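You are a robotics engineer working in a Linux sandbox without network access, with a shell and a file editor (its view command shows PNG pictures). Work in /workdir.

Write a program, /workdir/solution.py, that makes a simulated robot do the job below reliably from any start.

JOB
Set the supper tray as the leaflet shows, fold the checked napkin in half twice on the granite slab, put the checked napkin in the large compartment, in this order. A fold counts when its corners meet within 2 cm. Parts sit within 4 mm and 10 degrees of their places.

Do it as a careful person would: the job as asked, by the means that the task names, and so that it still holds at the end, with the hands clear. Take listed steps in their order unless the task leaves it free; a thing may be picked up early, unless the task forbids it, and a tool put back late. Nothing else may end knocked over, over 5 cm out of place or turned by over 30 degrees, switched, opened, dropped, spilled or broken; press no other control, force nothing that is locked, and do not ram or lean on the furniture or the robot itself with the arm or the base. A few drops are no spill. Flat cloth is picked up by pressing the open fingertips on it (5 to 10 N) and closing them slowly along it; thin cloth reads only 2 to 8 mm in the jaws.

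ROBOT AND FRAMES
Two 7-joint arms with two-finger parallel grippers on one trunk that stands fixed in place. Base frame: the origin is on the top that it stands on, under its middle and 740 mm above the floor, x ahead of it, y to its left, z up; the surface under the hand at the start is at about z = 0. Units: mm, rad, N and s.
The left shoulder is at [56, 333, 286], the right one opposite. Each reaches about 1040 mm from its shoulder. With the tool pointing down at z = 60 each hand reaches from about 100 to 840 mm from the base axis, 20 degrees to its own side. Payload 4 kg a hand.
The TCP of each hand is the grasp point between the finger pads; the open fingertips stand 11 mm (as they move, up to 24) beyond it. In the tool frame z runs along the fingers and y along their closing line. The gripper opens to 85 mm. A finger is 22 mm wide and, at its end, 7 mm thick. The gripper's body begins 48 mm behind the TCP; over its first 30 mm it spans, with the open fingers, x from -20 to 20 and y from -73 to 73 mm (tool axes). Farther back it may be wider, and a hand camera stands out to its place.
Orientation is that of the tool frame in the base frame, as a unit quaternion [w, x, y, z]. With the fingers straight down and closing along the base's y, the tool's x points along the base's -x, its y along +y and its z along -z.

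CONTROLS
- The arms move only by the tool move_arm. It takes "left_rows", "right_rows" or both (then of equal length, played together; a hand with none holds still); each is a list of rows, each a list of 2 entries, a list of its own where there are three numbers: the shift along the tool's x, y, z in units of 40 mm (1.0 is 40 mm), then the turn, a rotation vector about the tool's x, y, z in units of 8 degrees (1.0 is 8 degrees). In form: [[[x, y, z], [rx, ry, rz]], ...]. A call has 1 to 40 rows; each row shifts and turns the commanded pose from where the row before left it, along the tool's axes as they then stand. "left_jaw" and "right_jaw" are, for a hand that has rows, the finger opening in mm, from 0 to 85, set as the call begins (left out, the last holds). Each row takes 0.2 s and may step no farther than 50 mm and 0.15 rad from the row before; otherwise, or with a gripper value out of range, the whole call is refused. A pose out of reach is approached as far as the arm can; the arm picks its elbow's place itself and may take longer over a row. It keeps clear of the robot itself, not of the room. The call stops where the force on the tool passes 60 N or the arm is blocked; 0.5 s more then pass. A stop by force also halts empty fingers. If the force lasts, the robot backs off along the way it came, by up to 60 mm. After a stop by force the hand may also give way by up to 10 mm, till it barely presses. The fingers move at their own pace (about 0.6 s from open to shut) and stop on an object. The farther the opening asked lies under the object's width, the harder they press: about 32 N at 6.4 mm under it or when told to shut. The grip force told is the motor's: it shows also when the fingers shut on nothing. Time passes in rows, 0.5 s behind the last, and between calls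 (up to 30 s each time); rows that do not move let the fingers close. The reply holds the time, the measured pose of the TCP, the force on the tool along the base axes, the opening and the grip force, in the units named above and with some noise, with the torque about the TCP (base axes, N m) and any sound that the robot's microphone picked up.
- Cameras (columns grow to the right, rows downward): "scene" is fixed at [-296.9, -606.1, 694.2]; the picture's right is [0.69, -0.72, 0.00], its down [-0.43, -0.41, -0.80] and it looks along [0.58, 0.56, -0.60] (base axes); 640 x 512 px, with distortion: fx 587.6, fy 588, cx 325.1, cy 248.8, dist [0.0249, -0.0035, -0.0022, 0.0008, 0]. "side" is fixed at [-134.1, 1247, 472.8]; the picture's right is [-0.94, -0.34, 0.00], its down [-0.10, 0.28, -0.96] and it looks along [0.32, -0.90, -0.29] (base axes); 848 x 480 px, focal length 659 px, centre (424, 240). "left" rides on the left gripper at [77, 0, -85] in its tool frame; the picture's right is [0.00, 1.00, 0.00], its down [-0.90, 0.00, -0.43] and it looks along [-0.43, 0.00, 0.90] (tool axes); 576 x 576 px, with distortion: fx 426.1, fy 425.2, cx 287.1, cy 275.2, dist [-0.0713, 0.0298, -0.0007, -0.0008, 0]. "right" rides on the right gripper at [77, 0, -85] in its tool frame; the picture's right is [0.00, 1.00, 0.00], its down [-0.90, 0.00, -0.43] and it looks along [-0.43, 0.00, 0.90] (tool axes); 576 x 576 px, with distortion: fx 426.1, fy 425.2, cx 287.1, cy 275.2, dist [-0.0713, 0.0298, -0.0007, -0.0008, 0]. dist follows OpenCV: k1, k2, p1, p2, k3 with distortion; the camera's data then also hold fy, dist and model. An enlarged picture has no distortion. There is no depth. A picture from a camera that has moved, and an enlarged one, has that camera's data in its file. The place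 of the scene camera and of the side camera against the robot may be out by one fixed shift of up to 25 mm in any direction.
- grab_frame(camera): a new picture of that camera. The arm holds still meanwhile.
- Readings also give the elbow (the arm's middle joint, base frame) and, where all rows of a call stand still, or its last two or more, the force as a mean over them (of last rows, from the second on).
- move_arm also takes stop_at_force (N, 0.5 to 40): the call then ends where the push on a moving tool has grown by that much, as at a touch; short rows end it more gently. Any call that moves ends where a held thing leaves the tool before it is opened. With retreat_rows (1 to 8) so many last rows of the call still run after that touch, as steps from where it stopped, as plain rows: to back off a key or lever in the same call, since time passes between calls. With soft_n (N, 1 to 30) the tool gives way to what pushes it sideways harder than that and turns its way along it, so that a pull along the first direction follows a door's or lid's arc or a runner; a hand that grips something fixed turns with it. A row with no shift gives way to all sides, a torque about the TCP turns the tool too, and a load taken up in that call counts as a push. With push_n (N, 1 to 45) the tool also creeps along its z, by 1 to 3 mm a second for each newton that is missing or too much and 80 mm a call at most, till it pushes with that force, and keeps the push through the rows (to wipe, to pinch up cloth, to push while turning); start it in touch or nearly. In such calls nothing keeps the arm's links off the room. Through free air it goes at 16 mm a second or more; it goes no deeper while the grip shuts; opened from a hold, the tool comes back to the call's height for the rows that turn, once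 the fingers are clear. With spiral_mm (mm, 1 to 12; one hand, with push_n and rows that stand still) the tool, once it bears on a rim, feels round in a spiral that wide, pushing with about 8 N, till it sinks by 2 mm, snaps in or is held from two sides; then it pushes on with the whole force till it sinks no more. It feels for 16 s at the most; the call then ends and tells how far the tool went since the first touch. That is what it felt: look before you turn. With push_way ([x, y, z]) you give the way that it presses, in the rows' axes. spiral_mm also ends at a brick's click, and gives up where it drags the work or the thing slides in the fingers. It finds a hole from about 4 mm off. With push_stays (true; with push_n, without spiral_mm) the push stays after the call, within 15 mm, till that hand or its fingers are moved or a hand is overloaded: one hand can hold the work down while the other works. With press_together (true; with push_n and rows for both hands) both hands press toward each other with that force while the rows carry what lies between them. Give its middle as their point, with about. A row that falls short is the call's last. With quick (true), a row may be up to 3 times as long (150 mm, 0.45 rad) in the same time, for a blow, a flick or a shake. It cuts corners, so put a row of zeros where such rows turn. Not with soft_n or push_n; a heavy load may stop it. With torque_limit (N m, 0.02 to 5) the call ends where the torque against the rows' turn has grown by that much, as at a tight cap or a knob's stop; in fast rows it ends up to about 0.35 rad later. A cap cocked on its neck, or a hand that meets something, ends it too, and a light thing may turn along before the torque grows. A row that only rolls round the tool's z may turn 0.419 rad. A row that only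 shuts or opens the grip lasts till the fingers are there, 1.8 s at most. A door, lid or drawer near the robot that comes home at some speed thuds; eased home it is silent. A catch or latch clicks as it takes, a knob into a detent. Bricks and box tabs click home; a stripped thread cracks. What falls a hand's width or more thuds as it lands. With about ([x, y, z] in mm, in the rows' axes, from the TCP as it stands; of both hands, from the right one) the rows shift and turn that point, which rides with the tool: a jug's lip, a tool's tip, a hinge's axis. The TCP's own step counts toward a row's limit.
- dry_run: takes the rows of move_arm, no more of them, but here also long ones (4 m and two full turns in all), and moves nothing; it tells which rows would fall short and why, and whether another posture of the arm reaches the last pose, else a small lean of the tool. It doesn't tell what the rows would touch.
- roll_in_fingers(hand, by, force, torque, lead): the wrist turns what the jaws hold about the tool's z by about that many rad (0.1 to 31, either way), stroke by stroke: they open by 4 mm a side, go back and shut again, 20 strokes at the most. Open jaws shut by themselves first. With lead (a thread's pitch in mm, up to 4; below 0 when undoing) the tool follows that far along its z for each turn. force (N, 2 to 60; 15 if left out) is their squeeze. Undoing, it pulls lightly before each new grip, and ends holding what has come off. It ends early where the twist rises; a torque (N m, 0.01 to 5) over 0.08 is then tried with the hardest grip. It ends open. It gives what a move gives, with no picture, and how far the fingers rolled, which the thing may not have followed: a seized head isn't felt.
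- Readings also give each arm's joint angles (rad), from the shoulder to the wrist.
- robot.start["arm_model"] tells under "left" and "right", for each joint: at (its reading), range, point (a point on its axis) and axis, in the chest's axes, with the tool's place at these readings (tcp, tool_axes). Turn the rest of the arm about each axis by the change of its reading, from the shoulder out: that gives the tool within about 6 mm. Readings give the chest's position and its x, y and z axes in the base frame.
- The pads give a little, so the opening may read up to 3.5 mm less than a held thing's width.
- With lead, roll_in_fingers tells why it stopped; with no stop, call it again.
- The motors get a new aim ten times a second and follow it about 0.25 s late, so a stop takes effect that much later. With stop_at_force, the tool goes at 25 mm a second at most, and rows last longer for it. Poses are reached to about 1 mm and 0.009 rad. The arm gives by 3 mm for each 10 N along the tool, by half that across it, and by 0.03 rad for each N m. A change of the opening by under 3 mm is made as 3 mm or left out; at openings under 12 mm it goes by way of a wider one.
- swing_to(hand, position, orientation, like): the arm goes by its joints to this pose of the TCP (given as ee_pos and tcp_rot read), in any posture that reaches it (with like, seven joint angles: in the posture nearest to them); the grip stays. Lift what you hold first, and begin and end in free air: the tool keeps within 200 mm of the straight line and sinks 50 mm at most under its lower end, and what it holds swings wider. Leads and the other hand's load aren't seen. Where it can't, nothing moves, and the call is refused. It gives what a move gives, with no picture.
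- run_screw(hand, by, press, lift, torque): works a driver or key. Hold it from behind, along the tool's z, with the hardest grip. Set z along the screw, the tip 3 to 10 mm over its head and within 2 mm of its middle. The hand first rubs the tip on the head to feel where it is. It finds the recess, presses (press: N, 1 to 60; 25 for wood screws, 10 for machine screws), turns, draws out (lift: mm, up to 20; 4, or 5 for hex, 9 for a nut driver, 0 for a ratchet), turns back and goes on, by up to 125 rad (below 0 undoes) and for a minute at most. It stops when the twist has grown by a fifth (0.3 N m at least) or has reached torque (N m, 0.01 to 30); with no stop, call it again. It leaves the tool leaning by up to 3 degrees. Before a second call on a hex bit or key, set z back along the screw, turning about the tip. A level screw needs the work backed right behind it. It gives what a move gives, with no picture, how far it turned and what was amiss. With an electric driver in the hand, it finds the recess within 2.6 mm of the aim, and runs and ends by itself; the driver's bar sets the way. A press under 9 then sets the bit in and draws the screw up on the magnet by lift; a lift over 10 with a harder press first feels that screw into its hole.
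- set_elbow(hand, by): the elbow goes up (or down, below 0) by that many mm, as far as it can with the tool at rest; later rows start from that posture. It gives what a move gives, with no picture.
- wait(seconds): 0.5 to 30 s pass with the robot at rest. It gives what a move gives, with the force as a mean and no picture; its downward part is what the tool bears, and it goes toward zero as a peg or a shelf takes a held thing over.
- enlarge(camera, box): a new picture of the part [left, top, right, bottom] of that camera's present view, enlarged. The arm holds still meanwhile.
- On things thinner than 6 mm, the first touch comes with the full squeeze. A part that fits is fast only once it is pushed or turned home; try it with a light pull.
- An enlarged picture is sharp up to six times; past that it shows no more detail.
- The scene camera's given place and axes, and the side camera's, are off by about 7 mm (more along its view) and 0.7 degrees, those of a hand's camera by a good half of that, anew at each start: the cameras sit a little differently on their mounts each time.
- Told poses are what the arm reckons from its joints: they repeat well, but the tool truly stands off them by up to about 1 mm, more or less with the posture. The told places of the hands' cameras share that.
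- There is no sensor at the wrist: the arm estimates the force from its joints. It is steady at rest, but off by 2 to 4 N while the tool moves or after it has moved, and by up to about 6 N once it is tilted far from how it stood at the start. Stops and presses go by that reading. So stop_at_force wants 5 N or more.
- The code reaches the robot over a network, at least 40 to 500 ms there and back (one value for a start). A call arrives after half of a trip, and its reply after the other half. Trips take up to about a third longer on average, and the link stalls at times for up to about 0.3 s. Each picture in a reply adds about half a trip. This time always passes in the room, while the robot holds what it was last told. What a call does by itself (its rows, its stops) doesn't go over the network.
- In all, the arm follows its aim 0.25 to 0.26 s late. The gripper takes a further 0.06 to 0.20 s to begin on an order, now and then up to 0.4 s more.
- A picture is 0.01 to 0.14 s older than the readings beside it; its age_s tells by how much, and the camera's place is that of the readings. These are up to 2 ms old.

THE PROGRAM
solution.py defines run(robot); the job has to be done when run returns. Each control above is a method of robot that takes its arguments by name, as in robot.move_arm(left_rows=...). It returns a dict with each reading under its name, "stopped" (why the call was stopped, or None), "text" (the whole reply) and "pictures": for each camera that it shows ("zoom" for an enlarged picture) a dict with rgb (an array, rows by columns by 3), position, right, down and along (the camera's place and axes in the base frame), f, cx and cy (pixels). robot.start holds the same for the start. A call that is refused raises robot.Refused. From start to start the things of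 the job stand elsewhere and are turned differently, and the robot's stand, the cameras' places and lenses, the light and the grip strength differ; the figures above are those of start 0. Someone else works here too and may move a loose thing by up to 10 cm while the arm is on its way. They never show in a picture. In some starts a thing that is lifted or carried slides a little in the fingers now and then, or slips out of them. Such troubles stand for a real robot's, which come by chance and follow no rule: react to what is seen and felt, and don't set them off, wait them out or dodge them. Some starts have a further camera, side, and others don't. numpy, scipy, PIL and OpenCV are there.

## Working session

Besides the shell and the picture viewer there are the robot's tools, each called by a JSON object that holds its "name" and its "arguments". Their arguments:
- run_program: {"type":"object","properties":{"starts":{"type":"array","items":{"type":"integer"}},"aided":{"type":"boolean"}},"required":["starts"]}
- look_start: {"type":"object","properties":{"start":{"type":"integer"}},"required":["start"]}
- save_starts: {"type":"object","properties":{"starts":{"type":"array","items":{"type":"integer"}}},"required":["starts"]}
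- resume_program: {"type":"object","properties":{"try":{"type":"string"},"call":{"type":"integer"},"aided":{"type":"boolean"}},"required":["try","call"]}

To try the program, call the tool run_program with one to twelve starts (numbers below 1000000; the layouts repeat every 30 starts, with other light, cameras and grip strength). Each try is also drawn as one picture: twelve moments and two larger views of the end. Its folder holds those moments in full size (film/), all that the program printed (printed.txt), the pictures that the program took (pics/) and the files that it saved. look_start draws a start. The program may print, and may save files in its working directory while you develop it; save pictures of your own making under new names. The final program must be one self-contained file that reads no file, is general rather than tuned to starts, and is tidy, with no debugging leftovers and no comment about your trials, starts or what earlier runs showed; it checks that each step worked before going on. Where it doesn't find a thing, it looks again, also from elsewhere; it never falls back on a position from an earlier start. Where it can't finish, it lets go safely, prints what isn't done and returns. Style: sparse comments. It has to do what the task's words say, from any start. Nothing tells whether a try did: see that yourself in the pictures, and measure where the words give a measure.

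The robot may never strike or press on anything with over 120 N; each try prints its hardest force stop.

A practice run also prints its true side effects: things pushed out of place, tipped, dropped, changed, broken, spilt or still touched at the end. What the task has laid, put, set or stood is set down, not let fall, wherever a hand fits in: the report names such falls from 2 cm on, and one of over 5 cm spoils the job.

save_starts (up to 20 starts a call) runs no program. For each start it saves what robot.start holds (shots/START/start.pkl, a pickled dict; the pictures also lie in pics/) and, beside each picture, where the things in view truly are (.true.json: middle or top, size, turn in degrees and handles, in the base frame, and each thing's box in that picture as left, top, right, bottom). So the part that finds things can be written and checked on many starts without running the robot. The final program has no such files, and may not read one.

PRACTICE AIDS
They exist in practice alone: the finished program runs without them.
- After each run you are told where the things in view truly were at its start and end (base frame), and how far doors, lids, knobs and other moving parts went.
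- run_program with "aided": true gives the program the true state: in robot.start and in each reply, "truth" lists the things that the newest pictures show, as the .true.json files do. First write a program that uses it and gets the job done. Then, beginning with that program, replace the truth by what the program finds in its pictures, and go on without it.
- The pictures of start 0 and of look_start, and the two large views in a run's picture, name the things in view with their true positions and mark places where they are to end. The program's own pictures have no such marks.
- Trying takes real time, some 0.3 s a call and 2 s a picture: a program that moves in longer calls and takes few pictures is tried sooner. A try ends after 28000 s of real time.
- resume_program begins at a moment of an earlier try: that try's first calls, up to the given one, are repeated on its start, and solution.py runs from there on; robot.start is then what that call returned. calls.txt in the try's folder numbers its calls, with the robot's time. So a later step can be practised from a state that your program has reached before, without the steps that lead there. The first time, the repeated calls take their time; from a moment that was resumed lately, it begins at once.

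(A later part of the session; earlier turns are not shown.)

View /workdir/tmp/s0.png

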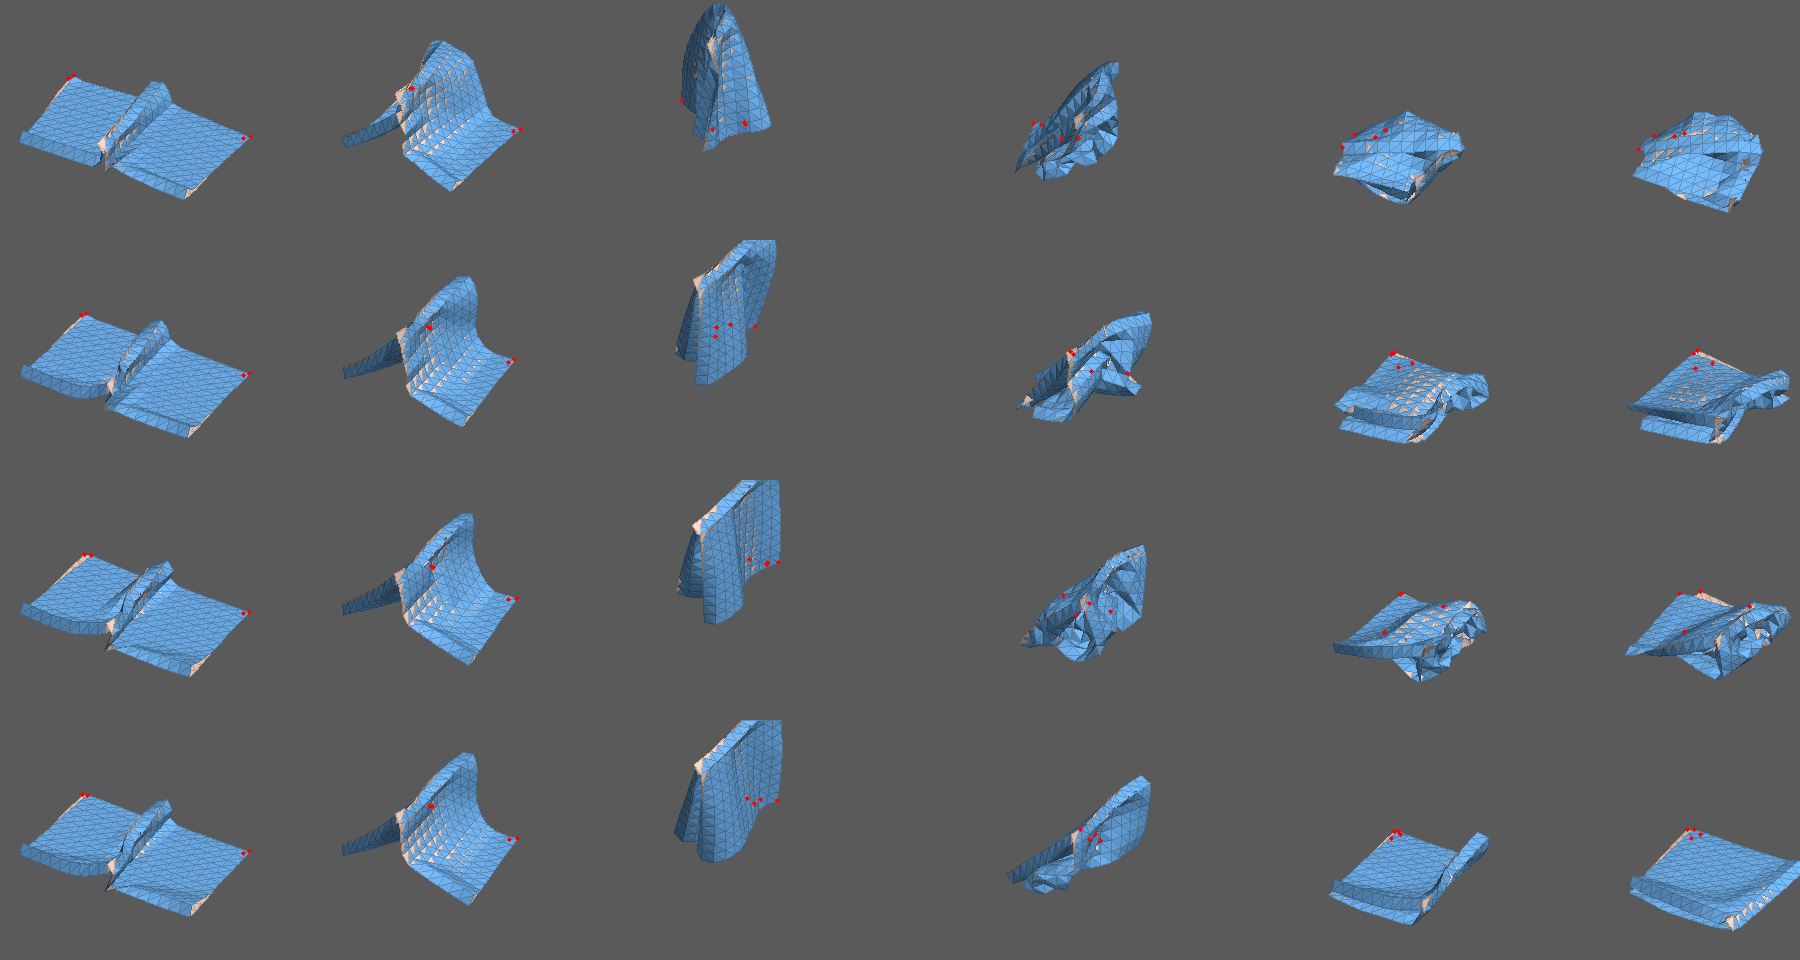

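```bash
cd /workdir; ls; ls dev tmp | head -120; tail -n 12 tmp/r1.txt; echo; tail -n 12 tmp/r2.txt; ps aux | grep python | head
```

```text
dev
old
pics
runs
shots
solution.py
start0
tmp
dev:
a_motion.py
b_view.py
c_cloth.py
d_parts.py
e_setting.py
f_table.py
h_run.py
kin_test.py
x1.py
x10.py
x11.py
x12.py
x13.py
x14.py
x15.py
x16.py
x17.py
x18.py
x19.py
x2.py
x20.py
x21.py
x22.py
x3.py
x4.py
x5.py
x6.py
x7.py
x8.py
x9.py
xl.py
xlib.py
xm.py
xn.py
xp.py
y0.py
y1.py
y2.py

tmp:
an19.py
b_new.py
build.sh
build2.sh
build3.sh
cal.py
cal1.jsonl
cal2.jsonl
cal2.py
cal3.jsonl
cal4.jsonl
cal5.jsonl
cal6.jsonl
cal7.jsonl
cal_an.py
crop.py
fast.py
jit.py
log.txt
m1.png
m2.png
m3.png
mc.py
mc2.py
mk.sh
mk2.sh
mk_start3960
mk_start3961
mk_start3962
mk_start3963
mk_start3967
mk_start3973
mk_start3983
mk_start4323
mk_start4413
mk_start4443
mk_start4473
mk_start4503
mk_start4533
mk_start4563
mk_start4593
mk_start4623
mk_start4683
mk_start4713
mk_start4743
mk_start4773
mk_start4803
mk_start4833
mk_start4863
mk_start4893
mk_start4923
mk_start4953
mk_start4983
mk_start5013
mk_start5040
mk_start5070
mk_start5100
mk_start5130
mk_start5160
mk_start5191
mk_start5223
mk_start5253
mk_start5283
mk_start5311
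mk_start5343
mk_start5371
mk_start5400
mk_start5401
mk_start5403
mk_start5404
mk_start5406
mk_start5407
mk_start5410
mk_start5411
mk_start5413
mk_start5414
mk_start5421
mk_start5423
mock.py
10 100s loss 38.3 best 21.8 sigma 1.08 ok 0.03
20 221s loss 28.8 best 17.9 sigma 1.15 ok 0.05
30 331s loss 19.6 best 10.4 sigma 0.96 ok 0.27
40 445s loss 22.8 best 14.0 sigma 1.01 ok 0.23
50 558s loss 24.3 best 13.5 sigma 1.10 ok 0.09
60 662s loss 21.0 best 14.1 sigma 0.96 ok 0.14
70 772s loss 24.3 best 14.1 sigma 0.88 ok 0.17
80 865s loss 18.9 best 9.3 sigma 0.76 ok 0.30
90 950s loss 14.2 best 7.4 sigma 0.65 ok 0.41
100 1028s loss 16.7 best 7.4 sigma 0.57 ok 0.33
109 1103s loss 9.4 best 7.4 sigma 0.51 ok 0.78
[[21, 74, 63, 36, 24], [53, 107, 45, 47, 22], [13, 200, 51, -7, 20], [17, 268, 40, 0, 4], [-10, 256, 21, -22, -6]] [60.1  6.4]

30 311s loss 16.1 best 10.0 sigma 0.78 ok 0.45
40 397s loss 16.6 best 7.3 sigma 0.73 ok 0.38
50 488s loss 14.8 best 8.4 sigma 0.69 ok 0.36
60 579s loss 18.3 best 9.2 sigma 0.65 ok 0.27
70 669s loss 18.0 best 8.1 sigma 0.55 ok 0.38
80 751s loss 15.1 best 7.8 sigma 0.55 ok 0.41
90 825s loss 14.0 best 6.9 sigma 0.50 ok 0.52
100 899s loss 14.2 best 7.5 sigma 0.49 ok 0.45
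110 972s loss 8.6 best 7.1 sigma 0.48 ok 0.83
120 1047s loss 15.4 best 7.5 sigma 0.60 ok 0.42
127 1107s loss 9.0 best 7.4 sigma 0.60 ok 0.89
[[26, 72, 64, 19, 31], [36, 89, 53, 40, 2], [42, 181, 39, 12, 25], [21, 267, 42, -4, 21], [-8, 251, 8, -20, 25]] [78.3 16.7]
agent    16430  0.0  0.0   4320  2656 ?        S    09:19   0:00 grep python
```

```bash
cd /workdir; cat dev/a_motion.py; cat dev/h_run.py; cat dev/f_table.py
```

```text
from contextlib import suppress
from copy import copy
from functools import lru_cache, partial
from itertools import product

import cv2
import numpy as np
from scipy import ndimage
from scipy.spatial.transform import Rotation

UP = np.array([0.0, 0.0, 1.0])
TOOL_DOWN = np.diag([-1.0, 1.0, -1.0])
STILL = [[0.0, 0.0, 0.0], [0.0, 0.0, 0.0]]
TIP = 24.0  # closed fingertips beyond the TCP
CAMERA = np.array([77.0, 0.0, -85.0])
MOUNT_GIVE = (2.5, 2.5, 7.0, 0.3, 0.3, 0.3)
CAMERA_AXES = Rotation.from_matrix(np.array([[0, 1, 0], [-0.903, 0, -0.43], [-0.43, 0, 0.903]]).T).as_matrix()

# The tray in its own frame: x runs toward the rings, y toward the largest of them.
TRAY = (165.0, 140.0, 18.0)
TRAY_FLOOR, TRAY_WALL, RING_TOP = 6.0, 6.0, 16.2
RINGS = {"cup": (105.0, 88.0, 36.4), "dish": (105.0, 5.0, 27.0),
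         "salt": (86.0, -58.0, 22.5), "pepper": (128.0, -105.0, 22.5)}
WALLS = [(162, 0, 3, 140), (-162, 0, 3, 140), (0, 137, 165, 3), (0, -137, 165, 3),
         (48.5, 0, 2.5, 140), (-58, -76.5, 106, 2.5)]  # middles and half sizes
SPOON_PLACE = (-61.0, -107.0)
COMPARTMENT = (-56.0, 31.0)
SLAB_TOP = 8.0
CLUTTER_TOP = 36.0
LEAFLET = 210  # half its width


class Trouble(Exception):
    """A step that did not work out."""


def unit(v):
    v = np.asarray(v, float)
    return v / max(np.linalg.norm(v), 1e-9)


def norm(v):
    return float(np.linalg.norm(v))


def at(xy, z):
    return np.array([xy[0], xy[1], z], float)


def heading(v):
    return float(np.degrees(np.arctan2(v[1], v[0])))


def way(degrees):
    return np.array([np.cos(np.radians(degrees)), np.sin(np.radians(degrees)), 0.0])


def wrap(degrees):
    return (degrees + 180.0) % 360.0 - 180.0


def turn(axis, degrees):
    return Rotation.from_rotvec(unit(axis) * np.radians(degrees)).as_matrix()


def tool(yaw, pitch=0.0):
    """Fingers down with the camera facing `yaw`; pitch swings the fingertips that way."""
    return turn(UP, yaw) @ turn([0, -1, 0], pitch) @ TOOL_DOWN


def upright(r):
    """The same turn about the vertical, without its lean."""
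    return turn(np.cross(r[:, 2], UP), np.degrees(np.arccos(min(r[2, 2], 1.0)))) @ r


def compose(a, b):
    return a[0] + a[1] @ b[0], a[1] @ b[1]


def inverse(pose):
    return -pose[1].T @ pose[0], pose[1].T


def raised(pose, by):
    return pose[0] + by * UP, pose[1]


def reach_of_tips(gap):
    return float(np.interp(gap, [0, 20, 40, 60, 85], [23.7, 23.9, 21.9, 18.5, 10.6]))


def disc(radius):
    return cv2.getStructuringElement(cv2.MORPH_ELLIPSE, (2 * radius + 1,) * 2)


def hand_boxes(gap):
    """Fingers, linkage, palm, camera and wrist as boxes in the tool frame."""
    tip, half = reach_of_tips(gap), gap / 2
    finger = [((-11, 11), (half, half + 7.5), (tip - 17, tip)),
              ((-12, 12), (half, half + 19), (tip - 42, tip - 17)),
              ((-19, 19), (half * 0.6, 46 + half * 0.64), (-80, tip - 42))]
    mirrored = [(x, (-y[1], -y[0]), z) for x, y, z in finger]
    return finger + mirrored + [((-32, 32), (-42, 42), (-150, -58)), ((45, 112), (-28, 28), (-135, -68)),
                                ((-46, 46), (-46, 46), (-350, -150)), ((40, 90), (-46, 46), (-190, -140))]


@lru_cache(maxsize=None)
def hand_points(gap):
    points = []
    for box in hand_boxes(gap):
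        step = 8 if box[2][1] > -20 else 14 if box[2][1] > -50 else 28
        lines = [np.linspace(a, b, int(np.ceil((b - a) / step)) + 1) for a, b in box]
        points += [p for p in product(*lines) if any(v in ends for v, ends in zip(p, box))]
    return np.array(points)


def subdivide(pose, poses, step, twist=0.13):
    """The poses with enough others between them to keep each step short."""
    p0, r0 = pose
    out = []
    for p1, r1 in poses:
        rot = Rotation.from_matrix(r0.T @ r1).as_rotvec()
        n = int(max(1, np.ceil(norm(p1 - p0) / step), np.ceil(norm(rot) / twist)))
        between = Rotation.from_rotvec(np.arange(1, n + 1)[:, None] / n * rot).as_matrix()
        out += [(p0 + (p1 - p0) * (i + 1) / n, r0 @ between[i]) for i in range(n)]
        p0, r0 = p1, r1
    return out


class Room:
    """What the hands have to keep clear of."""

    def __init__(self):
        self.posts = {"trunk": [((0, 0), 52, 115), ((48, 11), 26, 115), ((48, -11), 26, 115), ((-50, 0), 70, 900)]}
        self.leaflets = []
        self.tray = self.clutter = None

    def on_tray(self, xy, z=0.0):
        return at(self.tray, z) + turn(UP, self.tray[2]) @ at(xy, 0)

    def level(self, point):
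        return TRAY_FLOOR * np.all(np.abs((point - at(self.tray, 0)) @ turn(UP, self.tray[2]))[:2] < TRAY[:2])

    def over_tray(self, points):
        """The distance to the tray's walls."""
        local = (points - at(self.tray, 0)) @ turn(UP, self.tray[2])
        aside = np.min([np.maximum(np.abs(local[..., 0] - x) - a, np.abs(local[..., 1] - y) - b)
                        for x, y, a, b in WALLS], axis=0)
        return np.maximum(aside, local[..., 2] - TRAY[2])

    def distance(self, points, spare=()):
        x, y, z = points[..., 0], points[..., 1], points[..., 2]
        found = [np.maximum(np.hypot(x - place[0], y - place[1]) - radius, z - top)
                 for name, posts in self.posts.items() if name not in spare for place, radius, top in posts]
        for foot, yaw in self.leaflets:
            back, aside = (points - foot) @ way(yaw), np.abs((points - foot) @ way(yaw + 90))
            found += [np.maximum.reduce([0.44 * z - 0.9 * back, aside - LEAFLET - 6, z - 268]) - 6, 185 - back]
        if self.tray is not None and "tray" not in spare:
            local = np.abs((points - at(self.tray, 0)) @ turn(UP, self.tray[2]))
            found.append(np.maximum.reduce([local[..., 0] - TRAY[0], local[..., 1] - TRAY[1], z - TRAY[2]]))
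        if self.clutter is not None and "clutter" not in spare:
            corner, step, away = self.clutter
            cells = np.clip(np.rint((points[..., :2] - corner) / step).astype(int), 0, np.array(away.shape) - 1)
            found.append(np.maximum(away[cells[..., 0], cells[..., 1]], z - CLUTTER_TOP))
        found.append(z + 999 if "table" in spare else z - 11)
        return np.minimum.reduce(found)

    def clearance(self, poses, gap, spare=(), load=None):
        shape = hand_points(int(np.ceil(gap / 5) * 5))
        shape = shape if load is None else np.vstack([shape, load])
        return min(float(self.distance(shape @ r.T + p, spare).min()) for p, r in poses)


class Chain:
    """Kinematics of one arm, for many postures at once."""

    def __init__(self, start, side):
        model = start["arm_model"][side]
        origin, chest = np.array(start["chest position"]), np.array(start["chest axes"])
        self.rest = np.array(model["at"])
        self.limits = np.array(model["range"])
        self.points = np.array(model["point"]) @ chest + origin
        self.axes = np.array([unit(a) for a in model["axis"]]) @ chest
        self.tcp = np.array(model["tcp"]) @ chest + origin
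        self.frame = Rotation.from_matrix((np.array(model["tool_axes"]) @ chest).T).as_matrix()
        self.skews = [np.cross(np.eye(3), a) for a in self.axes]
        self.base, self.shoulder = self.points[:2]

    def forward(self, q):
        r, t = np.tile(np.eye(3), (len(q), 1, 1)), np.zeros((len(q), 3))
        points, axes = np.zeros((2, len(q), 7, 3))
        for i, k in enumerate(self.skews):
            points[:, i], axes[:, i] = r @ self.points[i] + t, r @ self.axes[i]
            d = (q[:, i] - self.rest[i])[:, None, None]
            r = r @ (np.eye(3) + np.sin(d) * k + (1 - np.cos(d)) * (k @ k))
            t = points[:, i] - r @ self.points[i]
        return r @ self.tcp + t, r @ self.frame, points, axes

    def approach(self, q, pose, rounds):
        """Least joint motion toward a pose, as the arm's own controller goes."""
        for i in range(rounds + 1):
            p, r, points, axes = self.forward(q)
            error = np.hstack([(pose[0] - p) / 300,
                               Rotation.from_matrix(pose[1] @ r.transpose(0, 2, 1)).as_rotvec()])
            if i == rounds:
                return q, np.linalg.norm(error, axis=1) * 300, points
            jac = np.concatenate([np.cross(axes, p[:, None] - points) / 300, axes], axis=2)
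            gram = jac.transpose(0, 2, 1) @ jac + 1e-4 * np.eye(6)
            dq = (jac @ np.linalg.solve(gram, error[..., None]))[..., 0]
            q = q + dq / np.maximum(1, np.abs(dq).max(axis=1, keepdims=True) / 0.4)

    def strain(self, q, miss, points):
        """0 for an easy posture; 1 and more is not to be used."""
        room = np.minimum(q - self.limits[:, 0], self.limits[:, 1] - q)
        room[:, 3] = np.minimum(room[:, 3], (q[:, 3] - 0.25) / 2)
        tight = np.array([0.35, 0.25, 0.35, 0.03, 0.35, 0.08, 0.35])
        easy = np.array([0.9, 0.8, 0.9, 0.14, 0.9, 0.3, 0.8])
        joints = np.clip((easy - room) / (easy - tight), 0, None).max(axis=1)
        elbow = np.clip((520 - points[:, 3, 2]) / 260, 0, None)
        return np.maximum.reduce([joints, elbow, np.clip(miss / 2 - 0.5, 0, None)])

    def stretch(self, pose):
        """A quick guess at the strain, from the wrist's distance to the shoulder."""
        span = norm(pose[0] - 310 * pose[1][:, 2] - self.shoulder)
        return max((330 - span) / 85, (span - 620) / 95, 0)

    def postures(self, pose):
        wrist = pose[0] - 310 * pose[1][:, 2] - self.base
        lean = heading(np.cross(self.axes[1], UP))
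        q1 = self.rest[0] + np.radians(wrap(heading(wrist) - lean)) * np.sign(self.axes[0, 2])
        seeds = np.array([[q1 + 0.5 * s * k, 0.6, s, 1.6, 0.0, q6, q7] for s, k in
                          ((0, 0), (0.7, 1), (0.7, -1), (-0.7, 1), (-0.7, -1))
                          for q6 in (0.9, -0.4) for q7 in (-1.5, 1.5)])
        q, miss, points = self.approach(seeds, pose, 22)
        q = np.radians(wrap(np.degrees(q)))
        return q[(self.strain(q, miss, points) < 1) & (q[:, 1] > -0.6)]

    def follow(self, q, poses, spare=0):
        """The worst strain on the way through the poses but the first few, from each posture in q."""
        worst = np.zeros(len(q))
        for i, pose in enumerate(poses):
            before = q
            q, miss, points = self.approach(q, pose, 2)
            if i < min(spare, len(poses) - 1):
                continue
            jump = np.clip(np.abs(q - before).max(axis=1) / 0.35 - 1, 0, None)
            worst = np.maximum.reduce([worst, self.strain(q, miss, points), jump])
            if worst.min() >= 1:
                break
        return worst

    def plan(self, poses, near):
        """The posture from which the poses are followed best, and its strain."""
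        q = self.postures(poses[0])
        if not len(q):
            return None, np.inf
        strain = self.follow(q, subdivide(poses[0], poses, 40))
        rank = strain + 0.02 * np.linalg.norm(q - near, axis=1) + 0.08 * np.abs(q[:, 2]) + 9 * (strain >= 1)
        best = int(np.argmin(rank))
        return q[best], float(strain[best])


class Hand:
    """One arm with its gripper and camera."""

    def __init__(self, robot, readings, room, side):
        self.robot, self.readings, self.room, self.side = robot, readings, room, side
        self.chain = Chain(robot.start, side)
        self.mount, self.wood, self.calibrated = np.zeros(6), None, False
        room.posts[side] = [(self.chain.base, 55, 360)]

    def read(self, name):
        return np.array(self.readings[f"{self.side}_{name}"], float)

    @property
    def pose(self):
        w, x, y, z = self.read("tcp_rot")
        return self.read("ee_pos"), Rotation.from_quat([x, y, z, w]).as_matrix()

    @property
    def joints(self):
        return self.read("joint angles")

    @property
    def gap(self):
        return float(self.read("finger_gap"))

    def call(self, control, **arguments):
        reply = getattr(self.robot, control)(**arguments)
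        self.readings.update(reply)
        return reply

    def rows(self, rows, jaw=None, **options):
        if jaw is not None:
            options[f"{self.side}_jaw"] = float(np.clip(jaw, 0, 85))
        return self.call("move_arm", **{f"{self.side}_rows": rows}, **options)

    def stay(self, count=1, **options):
        return self.rows([STILL] * count, **options)

    def move(self, poses, step=40.0, settle=0, **options):
        """Through the poses in straight lines; returns why it was stopped, or None."""
        p0, r0 = self.pose
        rows = []
        for p, r in subdivide((p0, r0), poses, step):
            spin = np.degrees(Rotation.from_matrix(r0.T @ r).as_rotvec())
            rows.append([(r0.T @ (p - p0) / 40).tolist(), (spin / 8).tolist()])
            p0, r0 = p, r
        rows += [STILL] * settle
        for i in range(0, len(rows), 40):
            reply = self.rows(rows[i:i + 40], **options)
            if reply["stopped"]:
                return reply["stopped"]
            if "out of reach" in reply["text"] and norm(self.pose[0] - p0) > 4:
                return "out of reach"
        return None

    def swing(self, pose, q):
        x, y, z, w = Rotation.from_matrix(pose[1]).as_quat()
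        try:
            return not self.call("swing_to", hand=self.side, position=pose[0].tolist(),
                                 orientation=[w, x, y, z], like=q.tolist())["stopped"]
        except self.robot.Refused:
            return False

    def polar(self, pose):
        """A pose as seen from the arm's base: bearing, radius, height, yaw and lean."""
        p, r = pose
        bearing = heading(p - self.chain.base)
        r = turn(UP, -bearing) @ r
        lean = unit(np.cross(r[:, 2], UP)) * np.degrees(np.arccos(np.clip(-r[2, 2], -1, 1)))
        yaw = heading((turn(lean, -norm(lean)) @ r)[:, 0])
        return np.array([bearing, norm((p - self.chain.base)[:2]), p[2], yaw, lean[0], lean[1]])

    def cartesian(self, polar):
        bearing, radius, z, yaw, *lean = polar
        return (at(self.chain.base + radius * way(bearing), z),
                turn(UP, bearing) @ turn([*lean, 0], norm(lean)) @ tool(yaw + 180))

    def arc(self, a, b):
        count = int(np.abs((b - a) / [8, 80, 80, 20, 12, 12]).max()) + 1
        return [self.cartesian(a + (b - a) * i / count) for i in range(count + 1)]

    def travel(self, poses, jaw=None):
        """Takes the empty hand to the first pose, in a posture that can follow the others."""
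        gap = max(self.gap, jaw or 0)
        here, there = self.polar(self.pose), self.polar(poses[0])
        limit = np.clip(self.chain.plan(poses, self.joints)[1] + 0.15, 0.6, 0.97)
        margin = min(15, self.room.clearance([self.pose, poses[0]], gap) - 2)

        def over(polar, z, radii=None):
            radius, lean = (polar[1], polar[4:]) if radii is None else (np.clip(polar[1], *radii), (0, 0))
            return np.array([polar[0], radius, max(z, polar[2]), polar[3], *lean])

        def free(path):
            return self.room.clearance(subdivide(path[0], path, 30), gap) > margin
< truncated lines 357-369 >
..., 3)[0] < limit:
                break
        else:
            plans = [(*self.chain.plan(back + poses[1:], self.joints), back) for back in backs]
            plans = [plan for plan in plans if plan[0] is not None]
            if not outs or not plans:
                raise Trouble("no free way for the arm")
            q, _, path = min(plans, key=lambda plan: max(plan[1], 0.99))
            self.move(outs[0])
            for yaw in (0, 90, -90, None):
                if self.swing(path[0], q):
                    break
                if yaw is None:
                    raise Trouble("the arm can't swing there")
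                between = self.cartesian([np.clip((here[0] + there[0]) / 2, -45, 45), 420, 400, yaw, 0, 0])
                self.swing(between, self.chain.plan([between], (q + self.joints) / 2)[0])
        stop = self.move(path, step=45, jaw=jaw)
        if stop:
            raise Trouble(f"the arm was stopped on its way: {stop}")

    def park(self):
        rest = self.cartesian([105 if self.side == "left" else -105, 400, 350, 0, 0, 0])
        if norm(self.pose[0] - rest[0]) > 30:
            self.travel([rest])

    def back_off(self, jaw, by):
        """Opens the fingers where they are and takes them straight up."""
        self.stay(jaw=jaw)
        self.move([raised(self.pose, by)], step=20)

    def easiest(self, options, gap, spare=(), margin=4.0):
        """Of (cost, poses, ...) options the best one that is free and in reach, or None."""
        best, least = None, np.inf
        for option in sorted(options, key=lambda o: o[0]):
            if option[0] >= least:
                break
            if self.room.clearance(option[1], gap, spare) > margin:
                strain = self.chain.plan(option[1], self.joints)[1]
                if strain < 0.95 and option[0] + max(strain - 0.3, 0) < least:
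                    best, least = option, option[0] + max(strain - 0.3, 0)
        return best

    def picture(self):
        return View(self.call("grab_frame", camera=self.side)["pictures"][self.side], self)

    def look_at(self, target, distance, yaws=range(0, 360, 30), leans=(0, 12, 25, 40), raise_by=12.0):
        """A picture with the target above the fingers, from as nearly overhead as can be."""
        aside = np.cross(UP, unit(at(target - self.chain.base, 0)))
        options = []
        for yaw, lean, sign in product(yaws, leans, (-1, 1)):
            if lean or sign > 0:
                tilt = turn(aside, sign * lean)
                r = tilt @ tool(yaw, raise_by - 25.5)
                p = target + distance * tilt[:, 2] - r @ CAMERA
                spin = abs(self.polar((p, r))[3] - self.polar(self.pose)[3])
                options.append((lean / 60 + spin / 900, [(p, r)]))
        best = self.easiest(options, 85, margin=22)
        if best is None:
            raise Trouble("no place to look from")
        self.travel(best[1], jaw=85)
        return self.picture()


def run(robot):
    table = Table(robot)
    steps = [("look over the table", table.get_bearings)]
    steps += [(f"set the {part.name}", partial(table.set_part, part)) for part in table.parts]
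    for done, (_, step) in enumerate(steps):
        try:
            step()
        except (Trouble, robot.Refused) as trouble:
            print(f"Stopped: {trouble}. Not done:", ", ".join(name for name, _ in steps[done:]))
            break
    for hand in table.hands:
        with suppress(Trouble, robot.Refused):
            hand.park()


class Table:
    """The two hands and what is known of the things on the table."""

    def __init__(self, robot):
        self.room, readings = Room(), dict(robot.start)
        self.hands = [Hand(robot, readings, self.room, side) for side in ("left", "right")]
        self.parts = make_parts()
        self.slab = None

    def nearest(self, point):
        return sorted(self.hands, key=lambda hand: norm((hand.chain.base - point)[:2]))

    def use(self, hand):
        """Parks the other hand; at first use, learns from the tray how the camera sits."""
        for other in self.hands:
            if other is not hand:
                other.park()
        if self.room.tray is None or hand.calibrated:
            return []
        middle = at(self.room.tray, 12)
        yaws = heading(hand.chain.base - middle) + np.arange(-40, 41, 20)
        views = [hand.look_at(middle, distance, yaws + turned, raise_by=6)
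                 for turned, distance in ((-90, 440), (0, 320), (90, 440))]
        place, mount, share = fit_tray([self.bare(view) for view in views], self.room.tray, hand.mount,
                                       (10, 10, 1.5, *MOUNT_GIVE))
        if share < 0.7:
            raise Trouble("the tray doesn't show where it was seen")
        self.note_tray(place)
        hand.mount, hand.calibrated = mount, True
        return views

    def bare(self, view):
        """The view without the parts on the tray."""
        view = copy(view)
        view.free = view.free.copy()
        for part in self.parts:
            if part.pose and self.room.level(part.pose[0]):
                view.hide(part.body())
        return view

    def overview(self, offset=0):
        views = []
        for hand in self.hands:
            for other in self.hands:
                if other is not hand:
                    other.park()
            for bearing in offset + np.array([-55, 0, 55]):
                with suppress(Trouble):
                    views.append(hand.look_at(at(hand.chain.base + 370 * way(bearing), 0), 620, [bearing + 180], raise_by=6))
            if hand.wood is None and any(view.hand is hand for view in views):
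                hand.wood = wood_colour([view for view in views if view.hand is hand])
        return views

    def survey(self, offset):
        """Finds the tray, the leaflets, the napkin and the parts from high above."""
        room = self.room
        room.posts["unseen"] = [((400, 0), 2000, 280)]
        views = self.overview(offset)
        del room.posts["unseen"]
        fits = [fit_tray([min(views, key=lambda view: norm(view.position - at(guess, 0)))], guess, np.zeros(6), (10, 10, 2))
                for guess in spot_tray(views)[:3]]
        room.tray = max(fits, key=lambda fit: fit[2])[0]
        room.leaflets, self.slab = spot_leaflets(views, room.tray), spot_napkin(views)
        if self.slab is None or not room.leaflets:
            raise Trouble("the napkin or the leaflet wasn't found")
        self.hands = self.nearest(room.on_tray((0, 100)))
        views += self.use(self.hands[0])
        for view in views:
            view.seat(view.hand.mount)
        room.leaflets = spot_leaflets([view for view in views if view.hand.calibrated], room.tray, room.leaflets)
        for part in self.parts:
            self.search(part, views)
        room.clutter = spot_clutter(views, room, self.slab)

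    def get_bearings(self):
        for offset in (0, 20):
            with suppress(Trouble):
                return self.survey(offset)
        self.survey(-20)

    def note(self, part, pose):
        part.pose = pose
        self.room.posts[part.name] = part.posts()

    def note_tray(self, place):
        for part in self.parts:
            if part.placed:
                self.note(part, (part.pose[0] + self.place_of(part, place) - self.place_of(part), part.pose[1]))
        self.room.tray = place

    def search(self, part, views, fallen=False):
        pose, share = find_part(views, part, self.room, None, fallen)
        if share < 0.5:
            raise Trouble(f"the {part.name} wasn't found")
        self.note(part, pose)

    def notice(self, view, part, sought=True):
        """Brings the part's pose up to date; False if the picture doesn't show it."""
        if not sought and view.sample(part.body()[None], view.free).mean() < 0.9:
            return False
        fits = [fit_part(view, part, part.pose, (4, 4, 0, 0, 0, 3))]
        if fits[0][1] < 0.8:
            fits.append(find_part([view], part, self.room, part.pose[0], sought))
            fits.append(fit_leaning(view, part, fits[0][0], self.room) if sought else (None, 0.0))
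        pose, share = max(fits, key=lambda fit: fit[1])
        if share < (0.55 if sought else 0.7):
            return False
        self.note(part, part.turned(view, pose))
        return True

    def look_for(self, part):
        """Looks at the part from above, and farther round if it has gone."""
        for distance in (330, 480, None, 330):
            if distance is None:
                self.search(part, self.overview(12), fallen=True)
                continue
            near = norm(part.pose[0] - self.hands[0].chain.base) < 700
            hand = self.hands[0] if near else self.nearest(part.pose[0])[0]
            self.use(hand)
            view = hand.look_at(part.pose[0], distance)
            for other in self.parts:
                if other is not part and not other.placed:
                    self.notice(view, other, sought=False)
            if self.notice(view, part):
                return
        raise Trouble(f"the {part.name} wasn't found")

    def see_tray(self, view, span):
        """The tray's place as a near picture shows it, looked for within `span` of the last."""
        view, last = self.bare(view), self.room.tray
        fits = [fit_tray([view], last + [x, y, 0], view.hand.mount, (2, 2, 0.4), (5, 3, 2))
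                for x, y in product(np.linspace(-span, span, 2 + span // 3), repeat=2)]
        place, _, share = max(fits, key=lambda fit: fit[2] - 0.02 * norm(fit[0] - last))
        return place if share > 0.45 else last

    def place_of(self, part, tray=None):
        tray = self.room.tray if tray is None else tray
        if part.under:
            cup = self.parts[0]
            return cup.pose[0] + self.place_of(cup, tray) - self.place_of(cup) + (cup.top - 7) * UP
        spot = RINGS[part.name][:2] if part.name in RINGS else SPOON_PLACE
        return at(tray, TRAY_FLOOR) + turn(UP, tray[2]) @ at(spot, 0)

    def goals(self, part):
        """The part's place, then ways to put it into the large compartment and take it anew from there."""
        yield (self.place_of(part), turn(UP, self.room.tray[2])), part.period or 30
        middle, trial = self.room.on_tray(COMPARTMENT, TRAY_FLOOR), copy(part)
        yield (middle, np.eye(3)), 30
        for yaw in range(0, 360 * part.lies, 30):
            trial.pose = middle + (part.radius + 1) * UP, turn(UP, yaw) @ part.pose[1]
            if plan_move(self.hands, trial, (middle, np.eye(3)), 30, ()):
                yield trial.pose, 360

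    def take(self, move):
        """Grips the part as planned; False if it has moved or the fingers missed it."""
        hand, part = move.hand, move.part
        hand.travel(move.poses(), jaw=move.opening)
        for _ in range(3):
            before = part.pose
            if not self.notice(hand.picture(), part) or part.moved(move.start) > 9:
                return False
            if part.moved(before) < 2.5:
                break
        hover, grasp = move.poses()[:2]
        hand.move([hover])
        if not hand.move([grasp], step=5, stop_at_force=8):
            pose, share = fit_part(hand.picture(), part, part.pose, (4, 4, 0, 0, 0, 2))
            if share > 0.4 and norm(pose[0] - part.pose[0]) < 5:
                hand.stay(jaw=0)
                if abs(hand.gap - part.width) < 4.5:
                    return True
                hand.stay(jaw=move.opening)
        hand.move([hover], step=20)
        return False

    def put(self, move):
        """Carries the part to its goal and sets it down; False if it slipped out."""
        hand, part = move.hand, move.part
        stop = hand.move(move.poses()[2:-1], step=20)
        part.pose = compose(hand.pose, move.hold)
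        if hand.gap < part.width - 4.5:
            self.note(part, (at(part.pose[0], self.room.level(part.pose[0])), upright(part.pose[1])))
            hand.back_off(move.opening, 70)
            self.note_tray(self.see_tray(hand.look_at(at(self.room.tray, 12), 400), 14))
            return False
        goal = at(part.pose[0], move.goal[0][2] if part.lies else self.room.level(part.pose[0])), part.pose[1]
        if not stop:
            view = hand.picture()
            give = (4, 1.5, 1.5 if isinstance(part, Spoon) else 4, 1, 3 if isinstance(part, Cup) else 1.5, 1)
            pose, share = fit_part(view, part, part.pose, give, hand.pose)
            if share > 0.4:
                part.pose, move.hold = pose, compose(inverse(hand.pose), pose)
            shift = self.place_of(part, self.see_tray(view, 3)) - self.place_of(part)
            goal = move.goal[0] + shift + part.bias, move.goal[1]
        seat = move.tool_at(goal)
        if not stop:
            hand.move([raised(seat, 15)], step=10, settle=1)
        hand.move([raised(seat, -5)], step=2, stop_at_force=6)
        if hand.pose[0][2] - seat[0][2] > 4.5 and not stop and not isinstance(part, Spoon):
            hand.stay(3, push_n=8, spiral_mm=3, push_way=(hand.pose[1].T @ -UP).tolist())
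        self.note(part, goal)
        hand.back_off(part.width + 16, part.top - part.tips + 28)
        return norm(goal[0] - self.place_of(part)) < 15

    def sits(self, hand, part):
        """Whether the part is seen in its place. Nothing guides the spoon, so its aim is corrected."""
        loose = isinstance(part, Spoon)
        view = hand.look_at((2 * self.place_of(part) + at(self.room.tray, 0)) / 3, 320)
        self.note_tray(self.see_tray(view, 10))
        pose, share = fit_part(view, part, (self.place_of(part), part.pose[1]), (4, 4, 0, 0, 0, 3))
        if share < 0.6:
            return False
        self.note(part, part.turned(view, pose))
        off = pose[0] - self.place_of(part)
        twist = (heading(part.pose[1][:, 0]) - self.room.tray[2] + 60) % 120 - 60 if part.period else 0
        if loose and 2.2 < norm(off) < 6:
            part.bias = part.bias - 0.6 * off
        return norm(off) < (2.2 if loose else 2.8) and abs(twist) < 6.5

    def set_part(self, part):
        shunned, why = [], f"the {part.name} doesn't sit in its place"
        for _ in range(10):
            try:
                self.look_for(part)
                move = next(filter(None, (plan_move(self.hands, part, *goal, shunned) for goal in self.goals(part))), None)
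                if move is None:
                    self.room.clutter = None
                    raise Trouble(f"no way to take the {part.name} to its place")
                self.use(move.hand)
                shunned.append((move.hand, move.tool_at(part.pose)[1]))
                if self.take(move):
                    shunned.pop()
                    part.placed = self.put(move) and self.sits(move.hand, part)
                elif part.moved(move.start) > 20:
                    shunned.pop()
            except Trouble as trouble:
                why = trouble
            if part.placed:
                return
        raise Trouble(why)
```

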